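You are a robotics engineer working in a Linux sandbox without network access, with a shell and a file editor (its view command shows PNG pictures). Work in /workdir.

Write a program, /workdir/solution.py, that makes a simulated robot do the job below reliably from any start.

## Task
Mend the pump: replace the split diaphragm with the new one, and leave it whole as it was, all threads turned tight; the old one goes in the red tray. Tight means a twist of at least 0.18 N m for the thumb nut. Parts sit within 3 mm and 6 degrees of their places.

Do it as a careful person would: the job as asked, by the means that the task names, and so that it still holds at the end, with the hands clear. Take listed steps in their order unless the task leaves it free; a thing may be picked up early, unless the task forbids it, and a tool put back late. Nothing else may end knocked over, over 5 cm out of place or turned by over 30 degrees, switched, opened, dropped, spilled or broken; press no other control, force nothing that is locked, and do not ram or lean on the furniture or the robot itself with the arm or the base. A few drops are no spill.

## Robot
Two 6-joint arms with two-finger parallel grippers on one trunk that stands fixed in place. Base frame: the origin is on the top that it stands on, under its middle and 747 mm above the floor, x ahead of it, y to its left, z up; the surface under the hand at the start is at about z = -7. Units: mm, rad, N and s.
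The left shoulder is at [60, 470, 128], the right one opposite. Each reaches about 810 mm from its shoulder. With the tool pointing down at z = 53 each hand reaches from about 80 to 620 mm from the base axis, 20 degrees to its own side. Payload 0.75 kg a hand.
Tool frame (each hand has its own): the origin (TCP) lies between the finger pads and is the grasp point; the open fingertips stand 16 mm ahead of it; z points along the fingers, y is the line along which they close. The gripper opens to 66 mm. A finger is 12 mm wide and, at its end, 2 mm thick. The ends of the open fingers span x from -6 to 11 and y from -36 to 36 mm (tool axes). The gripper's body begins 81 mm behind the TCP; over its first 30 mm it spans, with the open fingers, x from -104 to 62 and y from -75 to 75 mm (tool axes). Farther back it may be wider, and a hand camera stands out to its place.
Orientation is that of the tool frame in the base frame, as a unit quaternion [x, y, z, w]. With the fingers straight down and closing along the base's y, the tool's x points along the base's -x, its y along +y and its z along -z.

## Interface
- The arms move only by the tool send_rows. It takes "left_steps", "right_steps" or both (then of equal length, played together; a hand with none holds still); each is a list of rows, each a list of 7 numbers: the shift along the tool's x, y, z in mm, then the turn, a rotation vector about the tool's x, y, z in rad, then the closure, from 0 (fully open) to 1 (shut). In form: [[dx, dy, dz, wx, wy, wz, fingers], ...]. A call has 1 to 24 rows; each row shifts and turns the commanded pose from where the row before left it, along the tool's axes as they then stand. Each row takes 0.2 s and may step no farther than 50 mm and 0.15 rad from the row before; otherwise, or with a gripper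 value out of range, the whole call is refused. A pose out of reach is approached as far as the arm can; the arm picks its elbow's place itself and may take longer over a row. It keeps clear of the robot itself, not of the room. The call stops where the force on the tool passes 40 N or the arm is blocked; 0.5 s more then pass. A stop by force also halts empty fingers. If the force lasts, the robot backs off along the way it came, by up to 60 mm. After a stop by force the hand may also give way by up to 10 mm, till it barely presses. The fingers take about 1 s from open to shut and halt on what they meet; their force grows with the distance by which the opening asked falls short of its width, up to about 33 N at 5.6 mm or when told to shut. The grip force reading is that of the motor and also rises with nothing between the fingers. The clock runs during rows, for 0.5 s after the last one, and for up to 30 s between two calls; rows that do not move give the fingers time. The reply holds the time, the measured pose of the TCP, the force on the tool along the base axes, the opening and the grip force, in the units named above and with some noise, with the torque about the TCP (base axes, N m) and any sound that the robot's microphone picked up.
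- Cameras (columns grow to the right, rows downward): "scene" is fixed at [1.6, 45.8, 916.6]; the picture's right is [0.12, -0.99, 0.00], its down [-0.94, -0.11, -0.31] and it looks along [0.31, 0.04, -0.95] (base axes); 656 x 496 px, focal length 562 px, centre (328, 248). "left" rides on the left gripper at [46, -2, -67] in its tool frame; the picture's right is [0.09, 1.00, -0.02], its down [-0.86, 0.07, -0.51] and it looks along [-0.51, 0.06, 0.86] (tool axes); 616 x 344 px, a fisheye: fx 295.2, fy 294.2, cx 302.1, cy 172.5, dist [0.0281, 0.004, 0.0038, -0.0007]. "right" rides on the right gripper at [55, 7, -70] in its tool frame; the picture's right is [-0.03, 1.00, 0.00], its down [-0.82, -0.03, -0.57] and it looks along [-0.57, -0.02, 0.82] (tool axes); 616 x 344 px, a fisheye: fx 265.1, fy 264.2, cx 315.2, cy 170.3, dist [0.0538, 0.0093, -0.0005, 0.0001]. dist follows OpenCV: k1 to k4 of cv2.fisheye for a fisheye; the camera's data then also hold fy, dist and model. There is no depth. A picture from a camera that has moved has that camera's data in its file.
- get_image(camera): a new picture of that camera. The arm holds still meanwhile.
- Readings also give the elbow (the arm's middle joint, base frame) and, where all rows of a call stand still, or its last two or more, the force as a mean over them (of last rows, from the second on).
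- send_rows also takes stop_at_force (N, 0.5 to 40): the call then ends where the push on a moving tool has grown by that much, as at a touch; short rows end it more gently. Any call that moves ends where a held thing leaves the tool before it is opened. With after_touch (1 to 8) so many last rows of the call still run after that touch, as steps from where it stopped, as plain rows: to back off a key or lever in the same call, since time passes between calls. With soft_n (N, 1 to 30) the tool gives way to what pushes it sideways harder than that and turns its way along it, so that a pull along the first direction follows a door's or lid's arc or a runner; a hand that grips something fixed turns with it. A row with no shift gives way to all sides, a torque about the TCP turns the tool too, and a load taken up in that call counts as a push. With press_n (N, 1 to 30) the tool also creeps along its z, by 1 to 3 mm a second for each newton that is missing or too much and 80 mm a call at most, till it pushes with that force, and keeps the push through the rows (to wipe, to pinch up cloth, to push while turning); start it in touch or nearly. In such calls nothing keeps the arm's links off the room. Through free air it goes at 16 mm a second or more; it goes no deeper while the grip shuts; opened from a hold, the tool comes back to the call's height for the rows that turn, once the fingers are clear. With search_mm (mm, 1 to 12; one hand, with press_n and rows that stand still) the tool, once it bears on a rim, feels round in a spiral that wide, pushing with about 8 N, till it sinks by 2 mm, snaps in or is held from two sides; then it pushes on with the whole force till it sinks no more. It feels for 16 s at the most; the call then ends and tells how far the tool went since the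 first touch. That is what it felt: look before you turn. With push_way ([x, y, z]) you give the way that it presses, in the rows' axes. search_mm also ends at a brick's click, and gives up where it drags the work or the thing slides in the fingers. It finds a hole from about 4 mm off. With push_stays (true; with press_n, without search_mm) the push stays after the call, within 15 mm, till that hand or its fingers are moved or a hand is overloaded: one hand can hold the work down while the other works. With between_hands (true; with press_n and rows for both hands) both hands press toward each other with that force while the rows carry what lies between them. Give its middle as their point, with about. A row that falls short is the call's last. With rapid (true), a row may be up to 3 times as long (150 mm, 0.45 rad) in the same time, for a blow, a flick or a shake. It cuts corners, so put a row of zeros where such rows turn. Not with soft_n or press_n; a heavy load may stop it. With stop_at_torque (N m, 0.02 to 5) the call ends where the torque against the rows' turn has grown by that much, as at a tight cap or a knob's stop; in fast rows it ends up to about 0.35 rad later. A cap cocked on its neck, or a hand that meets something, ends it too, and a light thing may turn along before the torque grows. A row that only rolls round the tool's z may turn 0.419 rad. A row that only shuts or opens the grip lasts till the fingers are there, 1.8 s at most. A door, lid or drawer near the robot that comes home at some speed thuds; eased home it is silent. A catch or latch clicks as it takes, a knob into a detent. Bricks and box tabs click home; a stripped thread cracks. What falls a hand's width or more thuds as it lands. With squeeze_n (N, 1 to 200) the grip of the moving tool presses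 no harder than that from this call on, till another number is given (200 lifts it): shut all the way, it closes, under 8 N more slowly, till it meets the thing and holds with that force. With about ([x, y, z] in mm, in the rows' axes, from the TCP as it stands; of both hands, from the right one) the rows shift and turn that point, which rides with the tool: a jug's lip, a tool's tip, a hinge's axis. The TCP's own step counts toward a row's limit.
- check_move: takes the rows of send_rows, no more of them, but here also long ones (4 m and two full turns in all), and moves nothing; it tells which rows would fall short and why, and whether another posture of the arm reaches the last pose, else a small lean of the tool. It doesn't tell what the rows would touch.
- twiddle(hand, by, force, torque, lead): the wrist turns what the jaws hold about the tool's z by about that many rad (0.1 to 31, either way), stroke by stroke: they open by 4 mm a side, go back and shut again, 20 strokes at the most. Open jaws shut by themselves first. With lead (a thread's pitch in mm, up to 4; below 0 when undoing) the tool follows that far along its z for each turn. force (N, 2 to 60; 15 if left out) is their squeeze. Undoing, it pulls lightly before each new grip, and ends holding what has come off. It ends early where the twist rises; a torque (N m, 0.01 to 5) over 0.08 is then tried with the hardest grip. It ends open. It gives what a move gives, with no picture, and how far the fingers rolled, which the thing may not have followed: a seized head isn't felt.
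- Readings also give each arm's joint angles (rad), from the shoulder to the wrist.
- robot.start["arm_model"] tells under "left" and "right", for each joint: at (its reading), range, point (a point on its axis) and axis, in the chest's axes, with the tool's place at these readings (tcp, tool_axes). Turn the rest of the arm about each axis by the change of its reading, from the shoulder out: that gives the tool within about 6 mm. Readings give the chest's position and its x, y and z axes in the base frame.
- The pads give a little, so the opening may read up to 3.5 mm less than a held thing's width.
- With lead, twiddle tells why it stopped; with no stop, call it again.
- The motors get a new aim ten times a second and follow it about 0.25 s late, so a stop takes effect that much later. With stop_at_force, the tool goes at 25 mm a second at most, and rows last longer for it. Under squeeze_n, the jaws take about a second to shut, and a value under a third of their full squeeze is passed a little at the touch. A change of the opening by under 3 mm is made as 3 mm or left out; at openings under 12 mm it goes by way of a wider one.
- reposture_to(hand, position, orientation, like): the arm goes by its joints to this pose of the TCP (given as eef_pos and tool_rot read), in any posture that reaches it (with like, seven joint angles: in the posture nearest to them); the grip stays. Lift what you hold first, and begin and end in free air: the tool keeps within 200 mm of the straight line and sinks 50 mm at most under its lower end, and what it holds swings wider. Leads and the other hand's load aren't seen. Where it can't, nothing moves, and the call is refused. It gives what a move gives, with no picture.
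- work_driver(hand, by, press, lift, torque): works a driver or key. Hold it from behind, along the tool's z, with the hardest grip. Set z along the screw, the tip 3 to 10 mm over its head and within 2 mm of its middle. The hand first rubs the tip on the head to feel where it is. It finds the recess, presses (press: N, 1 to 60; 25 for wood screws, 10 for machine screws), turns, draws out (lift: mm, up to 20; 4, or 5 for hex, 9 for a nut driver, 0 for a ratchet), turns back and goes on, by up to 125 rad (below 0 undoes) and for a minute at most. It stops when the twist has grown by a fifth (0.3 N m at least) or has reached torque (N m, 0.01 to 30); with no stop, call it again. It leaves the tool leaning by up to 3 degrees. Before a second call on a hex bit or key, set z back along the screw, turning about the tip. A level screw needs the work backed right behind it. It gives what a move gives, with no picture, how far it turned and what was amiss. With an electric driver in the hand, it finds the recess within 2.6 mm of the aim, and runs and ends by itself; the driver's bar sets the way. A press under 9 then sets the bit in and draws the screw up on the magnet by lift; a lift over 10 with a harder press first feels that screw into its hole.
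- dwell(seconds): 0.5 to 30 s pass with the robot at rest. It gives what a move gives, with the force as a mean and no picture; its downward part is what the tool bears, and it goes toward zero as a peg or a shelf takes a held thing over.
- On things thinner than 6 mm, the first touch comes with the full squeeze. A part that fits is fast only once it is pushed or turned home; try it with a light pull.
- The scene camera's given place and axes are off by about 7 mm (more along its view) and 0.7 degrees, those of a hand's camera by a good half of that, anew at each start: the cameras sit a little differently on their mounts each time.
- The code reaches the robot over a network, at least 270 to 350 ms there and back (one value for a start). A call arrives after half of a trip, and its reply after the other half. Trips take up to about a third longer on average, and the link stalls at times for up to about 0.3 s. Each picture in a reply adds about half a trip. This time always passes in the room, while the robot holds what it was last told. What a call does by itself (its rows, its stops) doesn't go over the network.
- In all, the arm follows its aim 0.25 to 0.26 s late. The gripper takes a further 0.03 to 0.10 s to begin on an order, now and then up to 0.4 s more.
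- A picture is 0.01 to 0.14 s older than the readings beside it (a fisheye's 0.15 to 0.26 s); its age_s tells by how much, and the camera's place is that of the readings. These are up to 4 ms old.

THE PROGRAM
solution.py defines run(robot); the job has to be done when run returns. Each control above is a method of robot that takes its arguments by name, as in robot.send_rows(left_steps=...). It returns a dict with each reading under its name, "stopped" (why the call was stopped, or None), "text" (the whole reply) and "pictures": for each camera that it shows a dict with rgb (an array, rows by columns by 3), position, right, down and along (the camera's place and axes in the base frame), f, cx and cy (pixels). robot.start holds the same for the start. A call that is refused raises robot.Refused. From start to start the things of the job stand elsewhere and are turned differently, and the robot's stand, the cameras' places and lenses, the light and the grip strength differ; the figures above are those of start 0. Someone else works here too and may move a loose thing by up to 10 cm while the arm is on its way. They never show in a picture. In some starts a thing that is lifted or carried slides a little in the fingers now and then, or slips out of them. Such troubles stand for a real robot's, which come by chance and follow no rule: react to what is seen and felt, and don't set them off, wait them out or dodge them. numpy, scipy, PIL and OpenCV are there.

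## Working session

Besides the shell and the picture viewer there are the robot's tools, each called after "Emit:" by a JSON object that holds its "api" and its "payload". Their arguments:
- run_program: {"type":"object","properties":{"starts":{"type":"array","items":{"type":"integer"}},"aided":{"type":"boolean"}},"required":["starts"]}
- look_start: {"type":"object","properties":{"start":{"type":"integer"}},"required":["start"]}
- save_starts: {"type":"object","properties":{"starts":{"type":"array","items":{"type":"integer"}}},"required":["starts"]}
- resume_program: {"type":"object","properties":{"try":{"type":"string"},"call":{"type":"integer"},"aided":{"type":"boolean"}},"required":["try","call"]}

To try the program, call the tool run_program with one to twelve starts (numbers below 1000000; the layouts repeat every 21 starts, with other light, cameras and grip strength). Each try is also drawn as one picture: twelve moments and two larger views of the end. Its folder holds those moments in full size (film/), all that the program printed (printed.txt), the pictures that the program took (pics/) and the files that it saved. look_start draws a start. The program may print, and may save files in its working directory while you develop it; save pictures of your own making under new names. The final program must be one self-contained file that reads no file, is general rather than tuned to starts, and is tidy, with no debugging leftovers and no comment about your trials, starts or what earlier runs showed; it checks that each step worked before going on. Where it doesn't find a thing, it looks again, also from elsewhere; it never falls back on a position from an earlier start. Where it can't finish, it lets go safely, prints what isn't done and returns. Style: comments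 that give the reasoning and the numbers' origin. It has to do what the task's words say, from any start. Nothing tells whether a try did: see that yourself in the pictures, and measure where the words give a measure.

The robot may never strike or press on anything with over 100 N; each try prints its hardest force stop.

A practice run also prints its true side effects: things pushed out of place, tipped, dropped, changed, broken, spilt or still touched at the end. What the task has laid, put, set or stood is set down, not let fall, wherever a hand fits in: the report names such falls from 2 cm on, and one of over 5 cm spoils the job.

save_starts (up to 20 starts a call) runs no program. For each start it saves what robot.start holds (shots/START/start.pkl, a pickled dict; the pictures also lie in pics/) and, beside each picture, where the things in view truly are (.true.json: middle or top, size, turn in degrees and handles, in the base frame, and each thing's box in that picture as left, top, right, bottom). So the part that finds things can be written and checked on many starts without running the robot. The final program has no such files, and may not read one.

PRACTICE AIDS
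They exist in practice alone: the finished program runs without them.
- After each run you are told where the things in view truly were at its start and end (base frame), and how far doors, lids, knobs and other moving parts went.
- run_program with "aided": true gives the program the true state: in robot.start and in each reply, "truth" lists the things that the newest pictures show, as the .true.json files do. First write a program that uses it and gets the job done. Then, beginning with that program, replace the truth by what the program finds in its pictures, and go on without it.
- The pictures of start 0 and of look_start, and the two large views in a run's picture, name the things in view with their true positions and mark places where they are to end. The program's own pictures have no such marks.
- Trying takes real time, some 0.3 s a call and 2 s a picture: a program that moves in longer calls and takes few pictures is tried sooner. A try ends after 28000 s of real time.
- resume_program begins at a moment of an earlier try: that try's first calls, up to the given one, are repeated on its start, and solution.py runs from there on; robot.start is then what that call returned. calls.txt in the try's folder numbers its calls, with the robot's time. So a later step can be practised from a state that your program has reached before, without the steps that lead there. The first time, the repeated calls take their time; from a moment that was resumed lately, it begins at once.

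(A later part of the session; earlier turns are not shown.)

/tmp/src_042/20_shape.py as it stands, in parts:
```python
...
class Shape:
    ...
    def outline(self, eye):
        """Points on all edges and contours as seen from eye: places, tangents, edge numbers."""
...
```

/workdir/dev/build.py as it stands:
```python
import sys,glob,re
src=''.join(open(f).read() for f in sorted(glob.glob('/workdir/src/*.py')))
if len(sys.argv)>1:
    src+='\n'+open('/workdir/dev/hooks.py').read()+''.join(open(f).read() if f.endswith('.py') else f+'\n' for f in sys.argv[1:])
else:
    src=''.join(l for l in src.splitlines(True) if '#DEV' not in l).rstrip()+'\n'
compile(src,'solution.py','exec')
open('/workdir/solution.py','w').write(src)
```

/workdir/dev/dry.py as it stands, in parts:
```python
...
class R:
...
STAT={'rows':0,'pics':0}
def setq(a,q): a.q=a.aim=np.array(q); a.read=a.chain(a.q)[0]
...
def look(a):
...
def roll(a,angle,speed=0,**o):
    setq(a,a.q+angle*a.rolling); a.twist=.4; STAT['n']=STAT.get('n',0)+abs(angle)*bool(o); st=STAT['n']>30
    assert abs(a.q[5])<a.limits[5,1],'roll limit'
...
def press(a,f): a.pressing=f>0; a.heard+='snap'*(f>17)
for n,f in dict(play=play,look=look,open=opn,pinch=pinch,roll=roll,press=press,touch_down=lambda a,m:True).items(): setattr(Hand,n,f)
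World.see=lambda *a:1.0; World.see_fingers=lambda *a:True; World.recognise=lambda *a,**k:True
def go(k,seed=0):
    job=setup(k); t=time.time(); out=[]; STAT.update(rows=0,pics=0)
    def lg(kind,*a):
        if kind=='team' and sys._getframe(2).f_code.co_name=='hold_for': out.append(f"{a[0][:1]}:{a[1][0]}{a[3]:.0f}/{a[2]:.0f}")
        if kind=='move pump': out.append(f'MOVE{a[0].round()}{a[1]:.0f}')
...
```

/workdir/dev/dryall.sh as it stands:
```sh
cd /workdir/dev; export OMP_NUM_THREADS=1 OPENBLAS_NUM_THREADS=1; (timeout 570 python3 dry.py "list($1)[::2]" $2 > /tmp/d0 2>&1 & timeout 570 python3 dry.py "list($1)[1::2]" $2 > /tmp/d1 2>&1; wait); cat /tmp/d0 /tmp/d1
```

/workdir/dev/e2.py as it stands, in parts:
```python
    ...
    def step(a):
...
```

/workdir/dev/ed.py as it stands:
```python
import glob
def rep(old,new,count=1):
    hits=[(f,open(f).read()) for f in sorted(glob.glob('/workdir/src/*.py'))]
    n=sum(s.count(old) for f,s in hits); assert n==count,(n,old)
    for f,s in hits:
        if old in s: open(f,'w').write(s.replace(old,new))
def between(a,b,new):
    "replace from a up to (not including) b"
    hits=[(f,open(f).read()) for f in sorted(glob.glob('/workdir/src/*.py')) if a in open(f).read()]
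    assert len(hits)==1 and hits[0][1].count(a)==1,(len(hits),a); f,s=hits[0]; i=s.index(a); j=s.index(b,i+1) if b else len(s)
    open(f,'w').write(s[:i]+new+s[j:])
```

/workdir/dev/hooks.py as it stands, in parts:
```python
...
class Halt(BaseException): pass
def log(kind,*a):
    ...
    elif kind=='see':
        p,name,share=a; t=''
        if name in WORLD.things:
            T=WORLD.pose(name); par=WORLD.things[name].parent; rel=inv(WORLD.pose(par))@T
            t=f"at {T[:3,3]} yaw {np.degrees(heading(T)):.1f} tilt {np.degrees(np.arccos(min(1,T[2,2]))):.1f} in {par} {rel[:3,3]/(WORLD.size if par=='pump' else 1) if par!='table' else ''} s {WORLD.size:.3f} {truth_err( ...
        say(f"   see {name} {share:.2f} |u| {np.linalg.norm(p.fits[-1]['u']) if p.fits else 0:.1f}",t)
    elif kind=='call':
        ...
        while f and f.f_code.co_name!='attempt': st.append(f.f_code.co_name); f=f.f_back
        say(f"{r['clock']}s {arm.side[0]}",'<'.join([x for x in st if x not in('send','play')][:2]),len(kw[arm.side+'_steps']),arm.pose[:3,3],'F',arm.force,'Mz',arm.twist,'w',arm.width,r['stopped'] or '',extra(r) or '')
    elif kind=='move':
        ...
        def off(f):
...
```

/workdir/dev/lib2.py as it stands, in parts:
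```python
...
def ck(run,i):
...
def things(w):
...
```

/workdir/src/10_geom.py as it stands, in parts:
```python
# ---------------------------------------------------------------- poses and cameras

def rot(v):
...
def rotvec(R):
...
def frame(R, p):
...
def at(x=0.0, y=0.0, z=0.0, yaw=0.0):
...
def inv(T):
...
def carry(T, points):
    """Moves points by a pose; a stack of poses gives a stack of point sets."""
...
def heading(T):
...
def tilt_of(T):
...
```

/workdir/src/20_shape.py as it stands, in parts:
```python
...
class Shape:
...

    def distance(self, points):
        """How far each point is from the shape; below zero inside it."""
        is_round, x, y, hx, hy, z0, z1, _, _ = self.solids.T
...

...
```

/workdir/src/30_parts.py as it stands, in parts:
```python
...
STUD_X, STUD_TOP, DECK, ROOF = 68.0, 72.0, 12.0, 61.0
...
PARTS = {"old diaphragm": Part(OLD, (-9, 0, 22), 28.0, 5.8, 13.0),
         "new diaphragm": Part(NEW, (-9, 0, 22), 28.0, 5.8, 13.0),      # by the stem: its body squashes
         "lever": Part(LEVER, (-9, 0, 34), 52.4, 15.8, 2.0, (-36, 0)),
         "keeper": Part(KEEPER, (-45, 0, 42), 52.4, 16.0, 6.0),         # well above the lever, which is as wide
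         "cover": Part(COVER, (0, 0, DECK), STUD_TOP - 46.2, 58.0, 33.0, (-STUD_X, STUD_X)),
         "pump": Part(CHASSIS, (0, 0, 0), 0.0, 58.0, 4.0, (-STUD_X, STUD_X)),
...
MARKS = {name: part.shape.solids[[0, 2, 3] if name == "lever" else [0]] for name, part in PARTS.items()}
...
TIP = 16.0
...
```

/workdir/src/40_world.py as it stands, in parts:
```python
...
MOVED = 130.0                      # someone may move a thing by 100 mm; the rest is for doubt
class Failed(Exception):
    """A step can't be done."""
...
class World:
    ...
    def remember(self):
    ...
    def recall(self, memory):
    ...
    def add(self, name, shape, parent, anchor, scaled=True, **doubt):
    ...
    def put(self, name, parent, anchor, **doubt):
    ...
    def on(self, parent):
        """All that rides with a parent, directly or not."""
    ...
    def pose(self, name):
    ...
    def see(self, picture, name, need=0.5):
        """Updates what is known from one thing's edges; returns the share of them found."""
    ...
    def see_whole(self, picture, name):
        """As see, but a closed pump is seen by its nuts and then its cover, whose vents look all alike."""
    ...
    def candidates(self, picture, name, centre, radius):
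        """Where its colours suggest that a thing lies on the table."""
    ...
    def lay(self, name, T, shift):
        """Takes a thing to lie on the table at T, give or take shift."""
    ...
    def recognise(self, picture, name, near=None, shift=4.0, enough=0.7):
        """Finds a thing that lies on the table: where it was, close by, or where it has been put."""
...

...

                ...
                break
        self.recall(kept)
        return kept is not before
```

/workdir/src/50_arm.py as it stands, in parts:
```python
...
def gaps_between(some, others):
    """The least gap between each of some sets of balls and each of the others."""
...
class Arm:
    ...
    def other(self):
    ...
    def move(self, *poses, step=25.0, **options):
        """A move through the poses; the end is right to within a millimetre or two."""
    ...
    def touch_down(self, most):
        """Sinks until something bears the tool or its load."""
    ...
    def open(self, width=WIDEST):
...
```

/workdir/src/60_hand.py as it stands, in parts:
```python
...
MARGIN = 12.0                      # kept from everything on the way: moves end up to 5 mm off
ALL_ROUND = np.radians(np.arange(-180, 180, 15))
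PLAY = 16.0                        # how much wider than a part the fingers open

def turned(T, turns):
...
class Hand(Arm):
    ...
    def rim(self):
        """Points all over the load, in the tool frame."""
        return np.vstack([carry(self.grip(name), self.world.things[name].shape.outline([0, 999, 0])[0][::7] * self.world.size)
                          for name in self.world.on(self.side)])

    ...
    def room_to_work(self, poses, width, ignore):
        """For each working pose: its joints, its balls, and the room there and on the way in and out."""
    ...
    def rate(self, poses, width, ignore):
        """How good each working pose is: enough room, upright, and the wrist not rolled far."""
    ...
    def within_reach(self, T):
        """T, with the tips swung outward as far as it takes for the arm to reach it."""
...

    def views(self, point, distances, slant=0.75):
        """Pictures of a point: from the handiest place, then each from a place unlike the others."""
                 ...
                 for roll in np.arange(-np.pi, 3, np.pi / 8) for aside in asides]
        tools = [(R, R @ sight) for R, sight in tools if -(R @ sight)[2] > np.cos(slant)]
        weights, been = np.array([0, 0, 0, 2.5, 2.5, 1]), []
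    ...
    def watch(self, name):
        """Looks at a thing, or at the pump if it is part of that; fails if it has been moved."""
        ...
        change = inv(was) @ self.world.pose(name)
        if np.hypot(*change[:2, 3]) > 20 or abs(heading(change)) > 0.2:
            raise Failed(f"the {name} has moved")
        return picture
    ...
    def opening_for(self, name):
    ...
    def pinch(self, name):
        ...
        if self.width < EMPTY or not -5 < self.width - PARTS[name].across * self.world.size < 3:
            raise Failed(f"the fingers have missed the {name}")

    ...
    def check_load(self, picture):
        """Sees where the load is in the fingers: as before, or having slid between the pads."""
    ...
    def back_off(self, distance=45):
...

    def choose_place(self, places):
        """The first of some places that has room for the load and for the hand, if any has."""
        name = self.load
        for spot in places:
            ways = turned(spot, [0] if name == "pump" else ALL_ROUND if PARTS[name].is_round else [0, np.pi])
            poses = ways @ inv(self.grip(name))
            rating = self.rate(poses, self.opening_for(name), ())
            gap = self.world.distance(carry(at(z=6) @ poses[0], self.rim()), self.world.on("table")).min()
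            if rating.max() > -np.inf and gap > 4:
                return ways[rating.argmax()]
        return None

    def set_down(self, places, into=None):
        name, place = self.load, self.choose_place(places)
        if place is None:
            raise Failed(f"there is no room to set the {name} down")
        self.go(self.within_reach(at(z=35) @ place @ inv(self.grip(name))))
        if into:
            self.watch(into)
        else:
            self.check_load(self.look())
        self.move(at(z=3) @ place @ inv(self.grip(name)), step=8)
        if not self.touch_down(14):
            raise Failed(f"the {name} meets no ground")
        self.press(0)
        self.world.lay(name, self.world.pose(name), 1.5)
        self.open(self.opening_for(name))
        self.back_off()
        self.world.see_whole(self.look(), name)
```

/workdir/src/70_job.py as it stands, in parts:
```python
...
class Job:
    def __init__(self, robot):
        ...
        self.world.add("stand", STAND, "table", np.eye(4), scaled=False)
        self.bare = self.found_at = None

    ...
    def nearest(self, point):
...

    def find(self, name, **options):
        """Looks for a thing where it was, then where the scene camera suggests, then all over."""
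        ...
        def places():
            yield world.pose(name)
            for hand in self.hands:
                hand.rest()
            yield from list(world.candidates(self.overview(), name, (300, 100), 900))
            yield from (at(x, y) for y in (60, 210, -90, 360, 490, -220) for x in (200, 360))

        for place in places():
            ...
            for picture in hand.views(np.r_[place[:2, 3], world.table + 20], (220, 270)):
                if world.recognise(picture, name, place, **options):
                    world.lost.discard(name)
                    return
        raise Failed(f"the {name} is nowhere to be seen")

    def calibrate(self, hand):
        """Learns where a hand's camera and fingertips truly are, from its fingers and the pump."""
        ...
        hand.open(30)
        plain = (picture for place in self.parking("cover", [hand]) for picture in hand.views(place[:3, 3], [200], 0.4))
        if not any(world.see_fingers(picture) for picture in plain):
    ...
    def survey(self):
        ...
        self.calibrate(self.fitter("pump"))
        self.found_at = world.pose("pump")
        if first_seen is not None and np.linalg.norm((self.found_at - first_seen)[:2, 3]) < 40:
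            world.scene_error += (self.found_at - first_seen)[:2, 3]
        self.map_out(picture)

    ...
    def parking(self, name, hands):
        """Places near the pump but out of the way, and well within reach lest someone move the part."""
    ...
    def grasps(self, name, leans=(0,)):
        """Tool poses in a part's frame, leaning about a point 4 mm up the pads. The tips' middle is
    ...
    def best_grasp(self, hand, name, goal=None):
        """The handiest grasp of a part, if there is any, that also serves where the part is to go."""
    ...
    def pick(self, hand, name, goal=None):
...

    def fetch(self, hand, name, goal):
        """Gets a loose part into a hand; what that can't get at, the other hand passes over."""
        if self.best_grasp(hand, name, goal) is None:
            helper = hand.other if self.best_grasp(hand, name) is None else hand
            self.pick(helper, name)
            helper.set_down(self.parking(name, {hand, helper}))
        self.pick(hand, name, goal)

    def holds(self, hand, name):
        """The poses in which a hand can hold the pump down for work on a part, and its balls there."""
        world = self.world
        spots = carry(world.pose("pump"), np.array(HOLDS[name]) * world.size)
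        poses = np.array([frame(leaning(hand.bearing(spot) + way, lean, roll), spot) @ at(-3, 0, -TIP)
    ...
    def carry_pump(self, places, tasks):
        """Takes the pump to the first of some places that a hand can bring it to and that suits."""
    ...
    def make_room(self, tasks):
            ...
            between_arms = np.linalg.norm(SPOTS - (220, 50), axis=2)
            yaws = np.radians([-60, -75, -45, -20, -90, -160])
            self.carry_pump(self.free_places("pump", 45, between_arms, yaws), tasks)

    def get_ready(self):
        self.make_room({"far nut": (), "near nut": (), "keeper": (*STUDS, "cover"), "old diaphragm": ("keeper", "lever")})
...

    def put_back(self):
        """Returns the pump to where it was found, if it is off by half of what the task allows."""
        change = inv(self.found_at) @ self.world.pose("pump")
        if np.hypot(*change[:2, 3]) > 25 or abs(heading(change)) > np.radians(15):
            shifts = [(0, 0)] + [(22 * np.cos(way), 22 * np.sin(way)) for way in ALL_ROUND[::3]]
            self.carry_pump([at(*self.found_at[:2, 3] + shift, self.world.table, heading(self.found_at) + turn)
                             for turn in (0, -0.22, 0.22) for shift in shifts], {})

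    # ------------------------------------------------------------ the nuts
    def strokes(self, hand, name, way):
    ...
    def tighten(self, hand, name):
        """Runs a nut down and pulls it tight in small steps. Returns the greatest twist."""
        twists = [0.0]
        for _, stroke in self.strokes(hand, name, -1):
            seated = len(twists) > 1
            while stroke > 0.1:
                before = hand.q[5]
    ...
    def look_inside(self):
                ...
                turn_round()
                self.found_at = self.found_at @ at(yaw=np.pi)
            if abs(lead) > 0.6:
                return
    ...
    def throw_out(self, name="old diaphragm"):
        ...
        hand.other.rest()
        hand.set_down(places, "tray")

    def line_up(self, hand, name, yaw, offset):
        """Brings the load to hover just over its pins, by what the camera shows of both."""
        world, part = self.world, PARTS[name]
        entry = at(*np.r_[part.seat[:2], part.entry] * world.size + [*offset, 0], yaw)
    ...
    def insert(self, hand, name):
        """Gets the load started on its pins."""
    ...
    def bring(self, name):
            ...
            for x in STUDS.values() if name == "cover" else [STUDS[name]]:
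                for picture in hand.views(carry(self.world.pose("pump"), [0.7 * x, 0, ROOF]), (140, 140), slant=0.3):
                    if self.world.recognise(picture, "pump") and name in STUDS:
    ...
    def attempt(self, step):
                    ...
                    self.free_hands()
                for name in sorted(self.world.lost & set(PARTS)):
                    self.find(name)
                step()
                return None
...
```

```bash
cd /workdir && cat > /tmp/e.py <<'EOF'
import sys; sys.path.insert(0,'/workdir/dev')
from ed import *
rep('''    def distance(self, points):
        """How far each point is from the shape''','''    def points(self):
        return self.outline([0, 999, 0])[0]

    def distance(self, points):
        """How far each point is from the shape''')
rep("self.world.things[name].shape.outline([0, 999, 0])[0][::7]","PARTS[name].shape.points()[::7]")
rep('''        self.recall(kept)
        return kept is not before
''','''        self.recall(kept)
        return kept is not before

    def resting(self, name, R):
        """A part's pose when it is turned by R and its lowest point is at height 0."""
        return frame(R, [0, 0, -(PARTS[name].shape.points() @ R[2]).min() * self.size])

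    def examine(self, pictures, name, place):
        """Tells how a small part lies: on its foot, askew on an edge, on its side or on its head."""
        before, is_round, mark = self.remember(), PARTS[name].is_round, MARKS[name][0]
        pivot = self.size * np.array([mark[1], 0, mark[6] / 2])      # the middle of the patch that was found
        best, kept = 0.6, before
        for tilt in (0, 0.6, np.pi / 2, 2.3, np.pi) if is_round else (0, np.pi / 2, -np.pi / 2, np.pi):
            for yaw in [0] if is_round and tilt % np.pi == 0 else np.arange(10) * np.pi / 5:
                T = self.resting(name, rot([0, 0, heading(place) + yaw]) @ rot([tilt, 0, 0]))
                T[:2, 3] = (carry(place, pivot) - carry(T, pivot))[:2]
                self.put(name, "table", T, shift=4, lift=4, tilt=0.2 * (tilt % np.pi > 0), turn=0.2 * (not is_round))
                share = self.see(pictures[0], name)
                if share > 0.5:
                    share = np.nanmean([share] + [self.see(picture, name) for picture in pictures[1:]]) - 0.06 * (tilt != 0)
                if share > best:
                    best, kept = share, self.remember()
                self.recall(before)
            log("examine", name, tilt, best)  #DEV
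            if best > 0.9:
                break
        self.recall(kept)
        return kept is not before
''')
rep('''                if world.recognise(picture, name, place, **options):
                    world.lost.discard(name)
                    return
''','''                if (world.recognise(picture, name, place, **options) if name in ("pump", "cover", "tray") else
                        any(self.inspect(name, T) for T in list(world.candidates(picture, name, place[:2, 3], MOVED)))):
                    return world.lost.discard(name)
''')
rep('''    def find(self, name, **options):''','''    def inspect(self, name, place):
        """Looks at what may be a small part from three sides."""
        point = np.r_[place[:2, 3], self.world.table + 8]
        pictures = list(self.nearest(point).views(point, (170, 170, 170), slant=0.9))
        return bool(pictures) and self.world.examine(pictures, name, place)

    def find(self, name, **options):''')
rep('''        for hand in self.hands:
            self.calibrate(hand)

''','''        for hand in self.hands:
            self.calibrate(hand)
        self.find("new diaphragm")

''')
between("    def fetch(","    def holds(",'''    def fetch(self, hand, name, goal):
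        """Gets a loose part into a hand. What lies awkwardly or on its side is first set down afresh."""
        for _ in range(4):
            if self.best_grasp(hand, name, goal) is not None:
                break
            helper = hand.other if self.best_grasp(hand, name) is None else hand
            self.pick(helper, name)
            helper.set_down(self.parking(name, {hand, helper}))
            self.find_lost()
        self.pick(hand, name, goal)

''')
rep('''    def calibrate(self, hand):''','''    def find_lost(self):
        for name in sorted(self.world.lost & set(PARTS)):
            self.find(name)

    def calibrate(self, hand):''')
rep('''                for name in sorted(self.world.lost & set(PARTS)):
                    self.find(name)
                step()''','''                self.find_lost()
                step()''')
rep('''        hand.set_down(places, "tray")
''','''        hand.set_down(places, "tray")
        self.find_lost()
        if (abs(inv(world.pose("tray")) @ world.pose(name))[:2, 3] > (45, 35)).any():
            raise Failed(f"the {name} has missed the tray")
''')
rep("PLAY = 16.0 ","STEEPEST = 0.6                     # rad that the hand can lean with its tips on the table\nPLAY = 16.0 ")
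rep('''            raise Failed(f"the fingers have missed the {name}")''','''            self.world.lost |= {name} - set(self.world.on("pump"))
            raise Failed(f"the fingers have missed the {name}")''')
rep("or abs(heading(change)) > 0.2:\n            raise","or np.linalg.norm(rotvec(change[:3, :3])) > 0.2:\n            raise")
between("    def choose_place(",None,'''    def choose_place(self, places):
        """The first of some places that has room for the load and for the hand, if any has."""
        name, grip = self.load, self.grip(self.load)
        # What was picked up lying over is turned as far as the hand can lean, and tips the rest of the way.
        lean = np.arctan2(grip[2, 0], -grip[2, 2])
        stance = self.world.resting(name, rot([0, lean - np.clip(lean, -STEEPEST, STEEPEST), 0]))
        for spot in places:
            ways = [spot] if name == "pump" else turned(spot, ALL_ROUND if PARTS[name].is_round else [0, np.pi]) @ stance
            poses = ways @ inv(grip)
            rating = self.rate(poses, self.opening_for(name), ())
            gap = self.world.distance(carry(at(z=6) @ poses[0], self.rim()), self.world.on("table")).min()
            if rating.max() > -np.inf and gap > 4:
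                return ways[rating.argmax()]
        return None

    def set_down(self, places, into=None):
        world, name, place = self.world, self.load, self.choose_place(places)
        if place is None:
            raise Failed(f"there is no room to set the {name} down")
        # It stays high until the place has been seen, for someone may have put a thing there.
        height = np.clip((world.pose(name) - place)[2, 3], 30, STUD_TOP + MARGIN)
        self.go(self.within_reach(at(z=height) @ place @ inv(self.grip(name))))
        if into:
            self.watch(into)
        else:
            self.check_load(self.look())
            log("place", place[:3, 3])  #DEV
        self.move(at(z=4) @ place @ inv(self.grip(name)), step=10)
        if not self.touch_down(14):
            raise Failed(f"the {name} meets no ground")
        log("ground", (world.pose(name) - place)[2, 3])  #DEV
        self.press(0)
        world.lay(name, world.pose(name), 1.5)
        self.open(self.opening_for(name))
        self.back_off()
        if not world.see_whole(self.look(), name) > 0.7 or tilt_of(place) > 0.2:
            world.lost.add(name)
''')
EOF
python3 /tmp/e.py && python3 - <<'EOF'
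import re
s=open('/workdir/dev/dry.py').read()
s=s.replace("""out.append(f"{a[0][:1]}:{a[1][0]}{a[3]:.0f}/{a[2]:.0f}")""","""out.append(f"{a[0][:1]}:{a[1][0]}{a[3]:.0f}"+(f"/{a[4]:.1f}" if a[4] else f"@{a[7][0]:.0f}")+f"^{a[6]}"[:4].replace('0.',''))""")
s=s.replace("""    setq(a,a.q+angle*a.rolling); a.twist=.4; STAT['n']=STAT.get('n',0)+abs(angle)*bool(o); st=STAT['n']>30""","""    setq(a,a.q+angle*a.rolling); a.twist=.4*(speed==.05); STAT['n']=STAT.get('n',0)+abs(angle)*bool(o); st=STAT['n']>35""")
s=s.replace("World.recognise=lambda *a,**k:True","World.recognise=lambda *a,**k:True\n_find=Job.find\nJob.find=lambda s,n,**k:_find(s,n,**k) if n in('pump','tray','cover') else s.world.lost.discard(n)")
open('/workdir/dev/dry.py','w').write(s)
s=open('/workdir/dev/hooks.py').read()
s=s.replace("""'w',arm.width,r['stopped'] or '',""","""'w',arm.width,f'hold {arm.other.force[2]}' if arm.other.pressing else '',r['stopped'] or '',""")
s=s.replace("""        p,name,share=a; t=''
""","""        p,name,share=a; t=''
        if sys._getframe(2).f_code.co_name=='examine':
            del p.fits[:-1]
            if not share>0.7: return
""")
open('/workdir/dev/hooks.py','w').write(s)
EOF
python3 dev/build.py "STOP=2;MAXFAIL=5"; bash dev/dryall.sh "range(12)"
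```

```text
0 [220.  36.] -74 n:l43/2.8^5 f:r13/6.3^8 k:l27@41^3 o:r22@-32^5 n:l36/3.1^5 FAIL screw the near nut tight: the near nut does not get to the end of its thread strokes<tighten<screw_on 453 126 50s
2 [228.  40.] -82 n:l49/3.1^5 f:r43/6.3^8 k:l26@20^5 o:l26@44^5 n:l68/6.3^8 FAIL screw the near nut tight: the near nut does not get to the end of its thread strokes<tighten<screw_on 468 125 50s
4 [330.  84.] -82 n:l47/3.1^3 f:r33/6.3^8 k:l26@-10^5 o:l23@46^5 n:l68/6.3^5 FAIL screw the near nut tight: the near nut does not get to the end of its thread strokes<tighten<screw_on 470 125 42s
6 [358.  64.] -82 n:l43/3.4^5 f:r38/6.2^8 k:l25@44^3 o:l29@44^8 n:l64/6.2^8 FAIL screw the near nut tight: the near nut does not get to the end of its thread strokes<tighten<screw_on 484 130 43s
8 [336. 320.] -94 MOVE[200. 108.]-160 n:l41/4.1^5 f:r16/6.3^8 k:l34@41^5 o:r21@-32^5 n:l38/4.4^5 FAIL screw the near nut tight: the near nut does not get to the end of its thread strokes<tighten<screw_on 495 139 46s
10 [232. 118.] -98 n:l40/3.6^5 f:r51/3.0^5 k:l35@42^5 o:l26@42^8 n:l62/6.2^8 FAIL screw the near nut tight: the near nut does not get to the end of its thread strokes<tighten<screw_on 464 124 44s
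1 [202. 202.] -54 MOVE[212.  84.]-20 n:l49/3.9^5 f:l34/4.7^5 k:l24@43^3 o:l24@43^8 n:l16/6.2^8 FAIL screw the near nut tight: the near nut does not get to the end of its thread strokes<tighten<screw_on 479 136 47s
3 [272.  74.] -166 n:l38/4.8^5 f:r31/3.9^5 k:l25@42^5 o:l25@-32^8 n:l50/4.8^5 FAIL screw the near nut tight: the near nut does not get to the end of its thread strokes<tighten<screw_on 457 135 45s
5 [338.  92.] -90 n:l39/2.1^5 f:r53/3.4^5 k:l26@19^5 o:l23@41^8 n:l60/6.2^8 FAIL screw the near nut tight: the near nut does not get to the end of its thread strokes<tighten<screw_on 464 133 43s
7 [278.  62.] -102 n:l47/3.7^5 f:r54/3.1^5 k:l26@42^5 o:l26@42^8 n:l65/6.3^8 FAIL screw the near nut tight: the near nut does not get to the end of its thread strokes<tighten<screw_on 464 124 47s
9 [158.  74.] -78 n:l32/2.6^3 f:r30/6.2^8 k:l22@-10^5 o:r25@-36^5 n:l73/6.2^8 FAIL screw the near nut tight: the near nut does not get to the end of its thread strokes<tighten<screw_on 462 127 48s
11 [372.  86.] -66 n:l34/2.9^3 f:l29/5.5^8 k:l25@20^5 o:r23@-34^5 n:l75/6.2^8 FAIL screw the near nut tight: the near nut does not get to the end of its thread strokes<tighten<screw_on 468 126 41s
```

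```bash
cd /workdir && cat > /tmp/e.py <<'EOF'
import sys; sys.path.insert(0,'/workdir/dev')
from ed import *
rep('''        twists = [0.0]
        for _, stroke in self.strokes(hand, name, -1):
            seated = len(twists) > 1
''','''        twists, seated = [0.0], False
        for _, stroke in self.strokes(hand, name, -1):
''')
EOF
python3 /tmp/e.py; cd dev; cat > /tmp/t.py <<'EOF'
import sys; sys.path.insert(0,'/workdir/dev')
from lib2 import *
job=ck('042_start5',2); w=job.world; L,R=job.hands
name='near nut'
holds,holding=job.holds(R,name)
P=inv(w.pose('pump'))
import collections
print(collections.Counter((tuple((carry(P@h,[3,0,TIP])/w.size).round()),round(np.arccos(-h[2,2]),2)) for h in holds))
poses=w.pose(name)@job.grasps(name)
q,balls,room=L.room_to_work(poses,L.opening_for(name),[name]); print(room.round()); print(q[:,5])
ap=gaps_between(balls,holding); k=ap.min(0).argmax(); print(ap[:,k].round(),holds[k])
EOF
python3 /tmp/t.py
```

```text
Counter({((np.float64(60.0), np.float64(-0.0), np.float64(74.0)), np.float64(0.3)): 80, ((np.float64(60.0), np.float64(0.0), np.float64(74.0)), np.float64(0.55)): 79, ((np.float64(42.0), np.float64(0.0), np.float64(61.0)), np.float64(0.3)): 30, ((np.float64(42.0), np.float64(0.0), np.float64(61.0)), np.float64(0.55)): 25, ((np.float64(60.0), np.float64(-0.0), np.float64(74.0)), np.float64(0.8)): 24, ((np.float64(42.0), np.float64(-0.0), np.float64(61.0)), np.float64(0.8)): 4})
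[  8.   8.   8. -inf   8.   8.   8.   8.   8.   8.   8.   8.   8.   8.   8.   8.   8.   8.   3.   1.   8.   8.   8.   8.]
[ 2.39  2.65  2.91 -3.11 -2.85 -2.59 -2.33 -2.06 -1.8  -1.54 -1.28 -1.02 -0.76 -0.49 -0.23  0.03  0.29  0.55  0.81  1.08  1.34  1.6   1.86  2.12]
[65. 69. 78. 71. 62. 57. 59. 60. 67. 61. 45. 25. 16. 23. 42. 66. 67. 60. 59. 57. 61. 72. 76. 68.] [[  0.08   0.99   0.08 343.56]
 [  0.69  -0.11   0.71  23.95]
 [  0.72   0.    -0.7   77.53]
 [  0.     0.     0.     1.  ]]
```

```bash
cd /workdir && python3 dev/build.py "STOP=2;MAXFAIL=5"
```

```text
(no output)
```

Emit:
{"api": "run_program", "payload": {"starts": [8,4], "aided": true}}

```text
start 8: the program ran to its end; ended at 165 s after 74 calls; force stops 0; side effects: none; picture: runs/043_start8/film.png
truly, at the start (base frame, mm): air pump middle [332.0, 339.0, 25.0], turned -95.0 degrees; pump cover middle [331.0, 333.0, 26.0], turned -95.0 degrees; new diaphragm middle [185.0, 330.0, 11.0], turned -173.0 degrees; thumb nut middle [337.0, 397.0, 55.0], turned -95.0 degrees; thumb nut middle [326.0, 270.0, 56.0], turned -163.0 degrees; scrap top [229.0, 9.0, -4.0], turned 56.0 degrees; teal t-shirt middle [251.0, -331.0, 27.0], its own corners (two of the hem, then the upper outer ends) [[273.0, -392.0, -7.0], [228.0, -339.0, -7.0], [268.0, -226.0, -7.0], [292.0, -309.0, -7.0]], the middle of its top edge [274.0, -316.0, 69.0], 17% lying open; spares board middle [211.0, 354.0, -4.0], turned -90.0 degrees; air pump leaflet middle [467.0, 138.0, 125.0], turned -96.0 degrees; orange towel middle [313.0, 648.0, 13.0], its own corners [[220.0, 662.0, -7.0], [257.0, 570.0, -7.0], [322.0, 527.0, -5.0], [409.0, 717.0, -7.0]], 23% lying open; sponge filter leaflet middle [411.0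, -897.0, 125.0], turned -93.0 degrees
truly, at the end (base frame, mm): air pump middle [196.0, 128.0, 25.0], turned -160.0 degrees; pump cover middle [190.0, 126.0, 26.0], turned -160.0 degrees; new diaphragm middle [185.0, 330.0, 11.0], turned -173.0 degrees; thumb nut middle [250.0, 147.0, 55.0], turned -160.0 degrees; thumb nut middle [131.0, 104.0, 56.0], turned 132.0 degrees; scrap top [229.0, 9.0, -4.0], turned 56.0 degrees; spares board middle [211.0, 354.0, -4.0], turned -90.0 degrees; red tray middle [229.0, 9.0, 2.0], turned 56.0 degrees; air pump leaflet middle [467.0, 138.0, 125.0], turned -96.0 degrees; orange towel middle [313.0, 648.0, 13.0], its own corners [[220.0, 662.0, -7.0], [257.0, 570.0, -7.0], [322.0, 527.0, -5.0], [409.0, 717.0, -7.0]], 23% lying open
halted

start 4: the program ran to its end; ended at 121 s after 54 calls; force stops 0; side effects: none; picture: runs/043_start4/film.png
truly, at the start (base frame, mm): air pump middle [333.0, 75.0, 33.0], turned -81.0 degrees; pump cover middle [334.0, 68.0, 34.0], turned -81.0 degrees; new diaphragm middle [366.0, 321.0, 14.0], turned 157.0 degrees; thumb nut middle [323.0, 139.0, 67.0], turned 104.0 degrees; thumb nut middle [345.0, -3.0, 69.0], turned -66.0 degrees; scrap top [386.0, -107.0, -1.0], turned -65.0 degrees; red tray middle [386.0, -107.0, 6.0], turned -65.0 degrees; air pump leaflet middle [522.0, 223.0, 128.0], turned -81.0 degrees; spares board middle [309.0, 310.0, 0.0], turned -64.0 degrees; teal t-shirt middle [446.0, -388.0, 31.0], its own corners (two of the hem, then the upper outer ends) [[482.0, -443.0, -3.0], [426.0, -402.0, -3.0], [437.0, -282.0, -3.0], [480.0, -357.0, -3.0]], the middle of its top edge [464.0, -369.0, 72.0], 17% lying open
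truly, at the end (base frame, mm): air pump middle [333.0, 75.0, 33.0], turned -81.0 degrees; pump cover middle [334.0, 68.0, 34.0], turned -81.0 degrees; new diaphragm middle [366.0, 321.0, 14.0], turned 157.0 degrees; thumb nut middle [323.0, 139.0, 67.0], turned 104.0 degrees; thumb nut middle [345.0, -3.0, 69.0], turned -66.0 degrees; scrap top [386.0, -107.0, -1.0], turned -65.0 degrees; spares board middle [309.0, 310.0, 0.0], turned -64.0 degrees; air pump leaflet middle [522.0, 223.0, 128.0], turned -81.0 degrees; red tray middle [386.0, -107.0, 6.0], turned -65.0 degrees; orange towel middle [270.0, 577.0, 17.0], its own corners [[177.0, 568.0, -3.0], [235.0, 487.0, -4.0], [308.0, 462.0, -2.0], [346.0, 667.0, -4.0]], 23% lying open
halted
```

```bash
cd /workdir && cat > /tmp/e.py <<'EOF'
import sys; sys.path.insert(0,'/workdir/dev')
from ed import *
rep('''        self.found_at = world.pose("pump")
        if first_seen is not None and np.linalg.norm((self.found_at - first_seen)[:2, 3]) < 40:
            world.scene_error += (self.found_at - first_seen)[:2, 3]
''','''        if first_seen is not None and np.linalg.norm((world.pose("pump") - first_seen)[:2, 3]) < 40:
            world.scene_error += (world.pose("pump") - first_seen)[:2, 3]
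''')
rep("self.bare = self.found_at = None","self.bare = self.taken_from = None")
rep('''            yaws = np.radians([-60, -75, -45, -20, -90, -160])
''','''            yaws = np.radians([-60, -75, -45, -20, -90, -160])
            if self.taken_from is None:
                self.taken_from = self.world.pose("pump")
''')
between("    def put_back(","    # ---------",'''    def put_back(self):
        """Returns the pump to where it stood, or as near as a hand can, if it had to be carried off."""
        if self.taken_from is not None:
            shifts = [(0, 0)] + [(22 * np.cos(way), 22 * np.sin(way)) for way in ALL_ROUND[::3]]
            self.carry_pump([at(*self.taken_from[:2, 3] + shift, self.world.table, heading(self.taken_from) + turn)
                             for turn in (0, -0.22, 0.22) for shift in shifts], {})

''')
rep('''                self.found_at = self.found_at @ at(yaw=np.pi)
''','''                if self.taken_from is not None:
                    self.taken_from = self.taken_from @ at(yaw=np.pi)
''')
EOF
python3 /tmp/e.py; python3 dev/build.py "MAXFAIL=5"; awk '$1>=45' runs/043_start4/out.txt | grep -v "  miss" | cut -c1-170 | tail -40; awk '$1>=66' runs/043_start8/out.txt | grep -v "  miss" | cut -c1-170 | tail -12; python3 dev/mont.py view/a.jpg 2 0.5 $(ls runs/043_start4/ov/*.jpg | tail -4)
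```

```text
45    see near nut 0.92 |u| 0.9 at [320.9 138.1  63.4] yaw -81.7 tilt 0.0 in pump [-68.1  -0.1  61.2] s 1.057 | err [-2.1 -0.9  3.3] tilt 0 yaw 104.0
45    see far nut nan |u| 0.9 at [341.7  -4.1  64.9] yaw -81.7 tilt 0.0 in pump [67.9 -0.  62.6] s 1.057 | err [-3.3 -1.1  2.8] tilt 0 yaw -66.0
45    see cover 1.00 |u| 1.1 at [331.3  66.8  11.3] yaw -81.7 tilt 0.0 in pump [ 0.  0. 12.] s 1.057 | err [-2.7 -1.2  3.5] tilt 0 yaw -81.0
46 105.8s l open<find 2 [262.4 576.7 230.5] F [5.  3.6 2.9] Mz -0.07 w 66.0   
47 109.8s l go<views 15 [323.8 343.3 160.1] F [-0.2  0.2  3.2] Mz 0.02 w 66.0   
48 # search 0.68 [366. 318.] -90.0
49 112.0s l go<views 4 [358.1 334.1 102.3] F [0.  0.1 2.4] Mz 0.01 w 66.0   
51 116.2s l go<views 14 [371.2 309.4 101.6] F [-7.   3.7 -3.1] Mz -0.01 w 66.0   
53 120.2s l go<views 13 [374.  317.1 102.9] F [ 6.1 -3.2  0.2] Mz 0.09 w 66.0   
54 # examine new diaphragm 0 0.6
54    see new diaphragm 0.75 |u| 2.1 at [367.2 320.7   8.1] yaw -15.5 tilt 29.8 in table  s 1.057 | err [ 0.4 -6.   4.2] tilt 36 yaw 157.0
54    see new diaphragm 0.75 |u| 1.5 at [367.3 320.7   7.5] yaw -15.4 tilt 29.8 in table  s 1.057 | err [ 0.5 -6.   3.6] tilt 36 yaw 157.0
54    see new diaphragm 0.74 |u| 2.3 at [366.2 320.9   7.9] yaw 12.4 tilt 30.2 in table  s 1.057 | err [-0.2 -6.   3.9] tilt 36 yaw 157.0
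54    see new diaphragm 0.70 |u| 1.6 at [366.2 320.8   7.2] yaw 12.6 tilt 29.8 in table  s 1.057 | err [-0.1 -6.   3.3] tilt 36 yaw 157.0
54    see new diaphragm 0.90 |u| 1.5 at [363.4 316.6   4.6] yaw 98.0 tilt 36.4 in table  s 1.057 | err [ 3.7 -1.6 -0. ] tilt 36 yaw 157.0
54    see new diaphragm 0.91 |u| 1.1 at [363.1 316.8   5.8] yaw 97.8 tilt 36.3 in table  s 1.057 | err [ 3.4 -1.4  1.2] tilt 36 yaw 157.0
54    see new diaphragm 0.89 |u| 1.5 at [363.2 316.8   5.8] yaw 97.8 tilt 35.8 in table  s 1.057 | err [ 3.4 -1.4  1.2] tilt 36 yaw 157.0
54    see new diaphragm 0.90 |u| 1.0 at [363.8 315.8   4.3] yaw 122.2 tilt 36.2 in table  s 1.057 | err [ 4.  -2.3 -0.3] tilt 36 yaw 157.0
54    see new diaphragm 0.91 |u| 1.3 at [363.5 316.1   5.7] yaw 122.0 tilt 36.2 in table  s 1.057 | err [ 3.7 -2.1  1.1] tilt 36 yaw 157.0
54    see new diaphragm 0.88 |u| 1.5 at [363.5 316.1   5.7] yaw 122.1 tilt 35.7 in table  s 1.057 | err [ 3.7 -2.1  1.2] tilt 36 yaw 157.0
54    see new diaphragm 0.80 |u| 2.2 at [367.9 315.7   7.4] yaw -156.8 tilt 27.2 in table  s 1.057 | err [-1.6 -1.3  3.7] tilt 36 yaw 157.0
54    see new diaphragm 0.83 |u| 0.7 at [367.9 315.7   7.1] yaw -157.0 tilt 26.8 in table  s 1.057 | err [-1.5 -1.3  3.5] tilt 36 yaw 157.0
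54    see new diaphragm 0.80 |u| 2.3 at [368.9 316.4   8.5] yaw -126.0 tilt 29.4 in table  s 1.057 | err [-1.7 -1.3  4.6] tilt 36 yaw 157.0
54    see new diaphragm 0.82 |u| 1.6 at [368.8 316.3   8.2] yaw -126.5 tilt 26.7 in table  s 1.057 | err [-1.3 -1.5  4.6] tilt 36 yaw 157.0
54 # examine new diaphragm 0.6 0.84
54 # examine new diaphragm 1.57 0.84
54    see new diaphragm 0.79 |u| 2.1 at [370.2 318.1  12.8] yaw -80.4 tilt 144.1 in table  s 1.057 | err [ -2.   -5.8 -10.6] tilt 36 yaw 157.0
54    see new diaphragm 0.92 |u| 1.5 at [369.8 318.3  14.7] yaw -80.9 tilt 143.9 in table  s 1.057 | err [-2.5 -5.4 -8.7] tilt 36 yaw 157.0
54    see new diaphragm 0.91 |u| 1.3 at [369.7 318.3  14.8] yaw -80.8 tilt 144.2 in table  s 1.057 | err [-2.5 -5.4 -8.6] tilt 36 yaw 157.0
54    see new diaphragm 0.79 |u| 1.8 at [369.8 319.   11.9] yaw -56.6 tilt 144.2 in table  s 1.057 | err [ -2.1  -5.3 -11.5] tilt 36 yaw 157.0
54    see new diaphragm 0.84 |u| 2.1 at [369.3 319.4  14.5] yaw -57.2 tilt 143.9 in table  s 1.057 | err [-2.7 -4.8 -8.9] tilt 36 yaw 157.0
54    see new diaphragm 0.89 |u| 1.1 at [369.3 319.4  14.6] yaw -57.1 tilt 144.2 in table  s 1.057 | err [-2.7 -4.8 -8.8] tilt 36 yaw 157.0
54    see new diaphragm 0.70 |u| 0.8 at [365.4 321.8  14.7] yaw 20.4 tilt 130.5 in table  s 1.057 | err [ 2.8 -7.3 -6.9] tilt 36 yaw 157.0
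54    see new diaphragm 0.81 |u| 2.5 at [363.  317.4  14. ] yaw 93.2 tilt 132.6 in table  s 1.057 | err [ 5.5 -2.8 -7.8] tilt 36 yaw 157.0
54    see new diaphragm 0.80 |u| 0.8 at [368.8 315.1  15.1] yaw -132.0 tilt 144.4 in table  s 1.057 | err [-1.4 -0.6 -8.3] tilt 36 yaw 157.0
54 # examine new diaphragm 2.3 0.84
54    see new diaphragm 0.89 |u| 3.0 at [365.9 317.8  17.5] yaw -90.0 tilt 180.0 in table  s 1.058 | err [-0.1 -3.2 -8.1] tilt 36 yaw 157.0
54 # examine new diaphragm 3.14 0.84
54 ## STEP 2 take the near nut off t 120.2 cpu 23
54 ## END t 120.2 cpu 23
66 149.0s l open<find 2 [262.2 576.  234.8] F [ 2.8  0.  -1.9] Mz -0.02 w 66.0   
67 153.2s l go<views 16 [174.4 359.1 144.9] F [ 4.1 -2.2  3. ] Mz -0.03 w 66.0   
68 # search 0.85 [190. 326.] -90.0
69 155.6s l go<views 4 [195.1 326.2  87.6] F [-4.5  3.  -0.1] Mz -0.04 w 66.0   
71 160.2s l go<views 15 [193.9 318.6  87.1] F [-2.5  2.4  0.3] Mz -0.07 w 66.0   
73 164.4s l go<views 14 [200.8 322.3  88.2] F [ 4.1 -5.   1.2] Mz -0.1 w 66.0   
74    see new diaphragm 0.96 |u| 2.1 at [189.2 327.1   0.1] yaw -90.0 tilt 0.0 in table  s 0.932 | err [ 4.2 -2.9 -0.6] tilt 0 yaw -173.0
74    see new diaphragm 0.97 |u| 0.8 at [189.2 327.3   0.3] yaw -90.0 tilt 0.0 in table  s 0.932 | err [ 4.2 -2.7 -0.5] tilt 0 yaw -173.0
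74    see new diaphragm 0.98 |u| 1.2 at [189.3 327.2   0.2] yaw -90.0 tilt 0.0 in table  s 0.932 | err [ 4.3 -2.8 -0.6] tilt 0 yaw -173.0
74 # examine new diaphragm 0 0.97
74 ## STEP 2 take the near nut off t 164.4 cpu 22
74 ## END t 164.4 cpu 22
```

View /workdir/view/a.jpg

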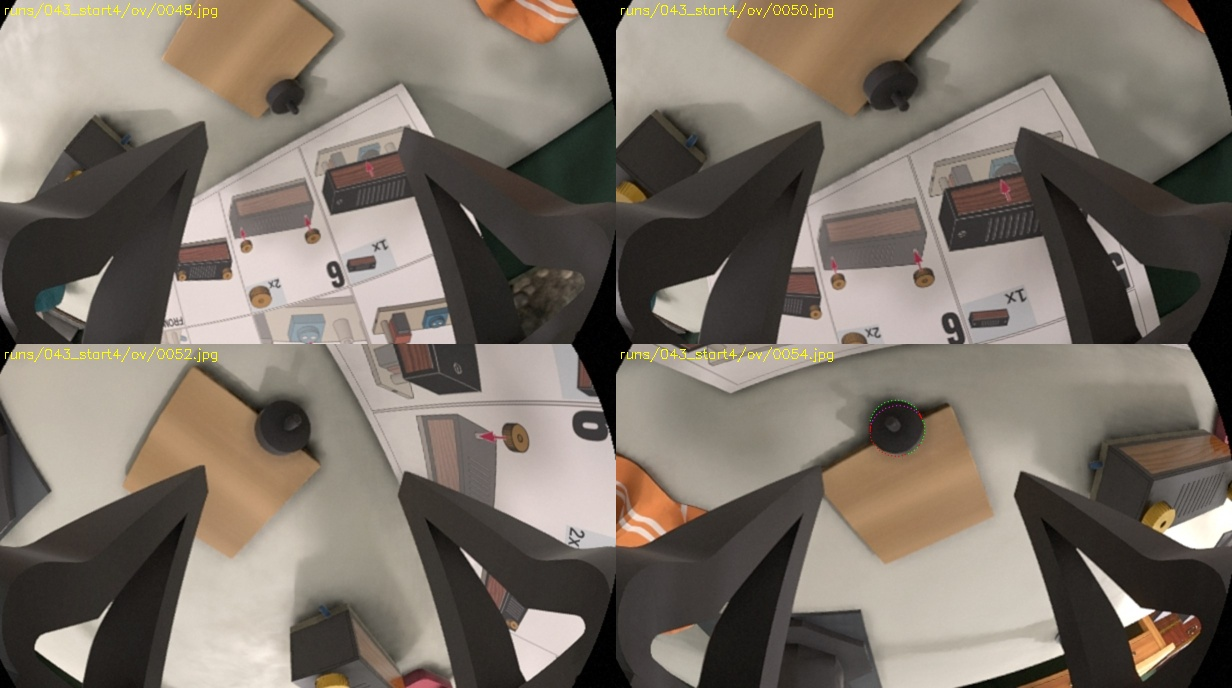

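```bash
cd /workdir && cat > /tmp/e.py <<'EOF'
import sys; sys.path.insert(0,'/workdir/dev')
from ed import *
rep("def views(self, point, distances, slant=0.75):","def views(self, point, distances, slant=(0, 0.75)):")
rep("if -(R @ sight)[2] > np.cos(slant)]","if slant[0] <= np.arccos(-(R @ sight)[2]) < slant[1]]")
rep("views(point, (170, 170, 170), slant=0.9)","views(point, (190, 190, 200), slant=(0.55, 0.95))")
rep("hand.views(place[:3, 3], [200], 0.4)","hand.views(place[:3, 3], [200], (0, 0.4))")
rep("(140, 140), slant=0.3)","(140, 140), slant=(0, 0.3))")
rep("""np.nanmean([share] + [self.see(picture, name) for picture in pictures[1:]]) - 0.06 * (tilt != 0)
""","""np.nanmean([share] + [self.see(picture, name) for picture in pictures[1:]])
                    share -= 0.06 * abs(tilt) ** 0.5         # on its foot is likeliest
""")
EOF
python3 /tmp/e.py; python3 dev/build.py "MAXFAIL=5"; bash dev/dryall.sh "range(8,20)"
```

```text
8 [336. 320.] -94 MOVE[200. 108.]-160 n:l41/4.1^5 f:r16/6.3^8 k:l34@41^5 o:r21@-32^5 n:l38/4.4^5 f:r26/3.9^5 MOVE[336. 320.]-94 592 161 51s
10 [232. 118.] -98 n:l40/3.6^5 f:r51/3.0^5 k:l35@42^5 o:l26@42^8 n:l62/6.2^8 f:r50/3.0^5 536 140 47s
12 [282.  46.] -10 n:l40/3.4^3 f:l27/2.6^5 k:r26@-10^8 o:l21@-36^5 n:l32/3.4^3 f:l34/2.1^3 521 144 52s
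14 [242. 170.] -14 n:l30/2.0^8 f:l35/5.4^8 k:l28@45^5 o:l24@-35^5 n:l14/6.2^8 f:l29/2.6^5 545 144 40s
16 [280.  50.] -94 n:l45/3.5^5 f:r36/6.2^8 k:l25@20^5 o:l30@45^8 n:l61/6.3^8 f:r53/3.4^5 542 139 53s
18 [250.  54.] -74 n:l47/3.1^5 f:r26/6.2^8 k:l27@44^3 o:l28@44^8 n:l69/6.2^8 f:r51/3.8^5 546 146 52s
9 [158.  74.] -78 n:l32/2.6^3 f:r30/6.2^8 k:l22@-10^5 o:r25@-36^5 n:l73/6.2^8 f:r54/3.6^5 528 142 53s
11 [372.  86.] -66 n:l34/2.9^3 f:l29/5.5^8 k:l25@20^5 o:r23@-34^5 n:l75/6.2^8 f:l24/5.2^8 542 142 44s
13 [222. 114.] -78 n:l43/3.1^5 f:r17/6.3^8 k:l26@43^3 o:l28@43^8 n:l64/6.3^8 f:r30/3.7^5 527 140 48s
15 [342.  74.] -154 n:l44/4.7^5 f:r26/3.3^5 k:l23@44^3 o:r25@-34^8 n:l64/6.2^8 f:r28/3.3^5 534 142 48s
17 [220.  56.] -74 n:l29/2.6^3 f:r27/6.3^8 k:l33@-9^5 o:l31@46^8 n:l53/6.2^8 f:r30/3.8^5 564 152 55s
19 [218. 122.] -82 n:l50/3.1^5 f:r26/6.2^8 k:l25@44^3 o:r24@-34^5 n:l71/6.2^8 f:r62/3.6^5 535 140 47s
```

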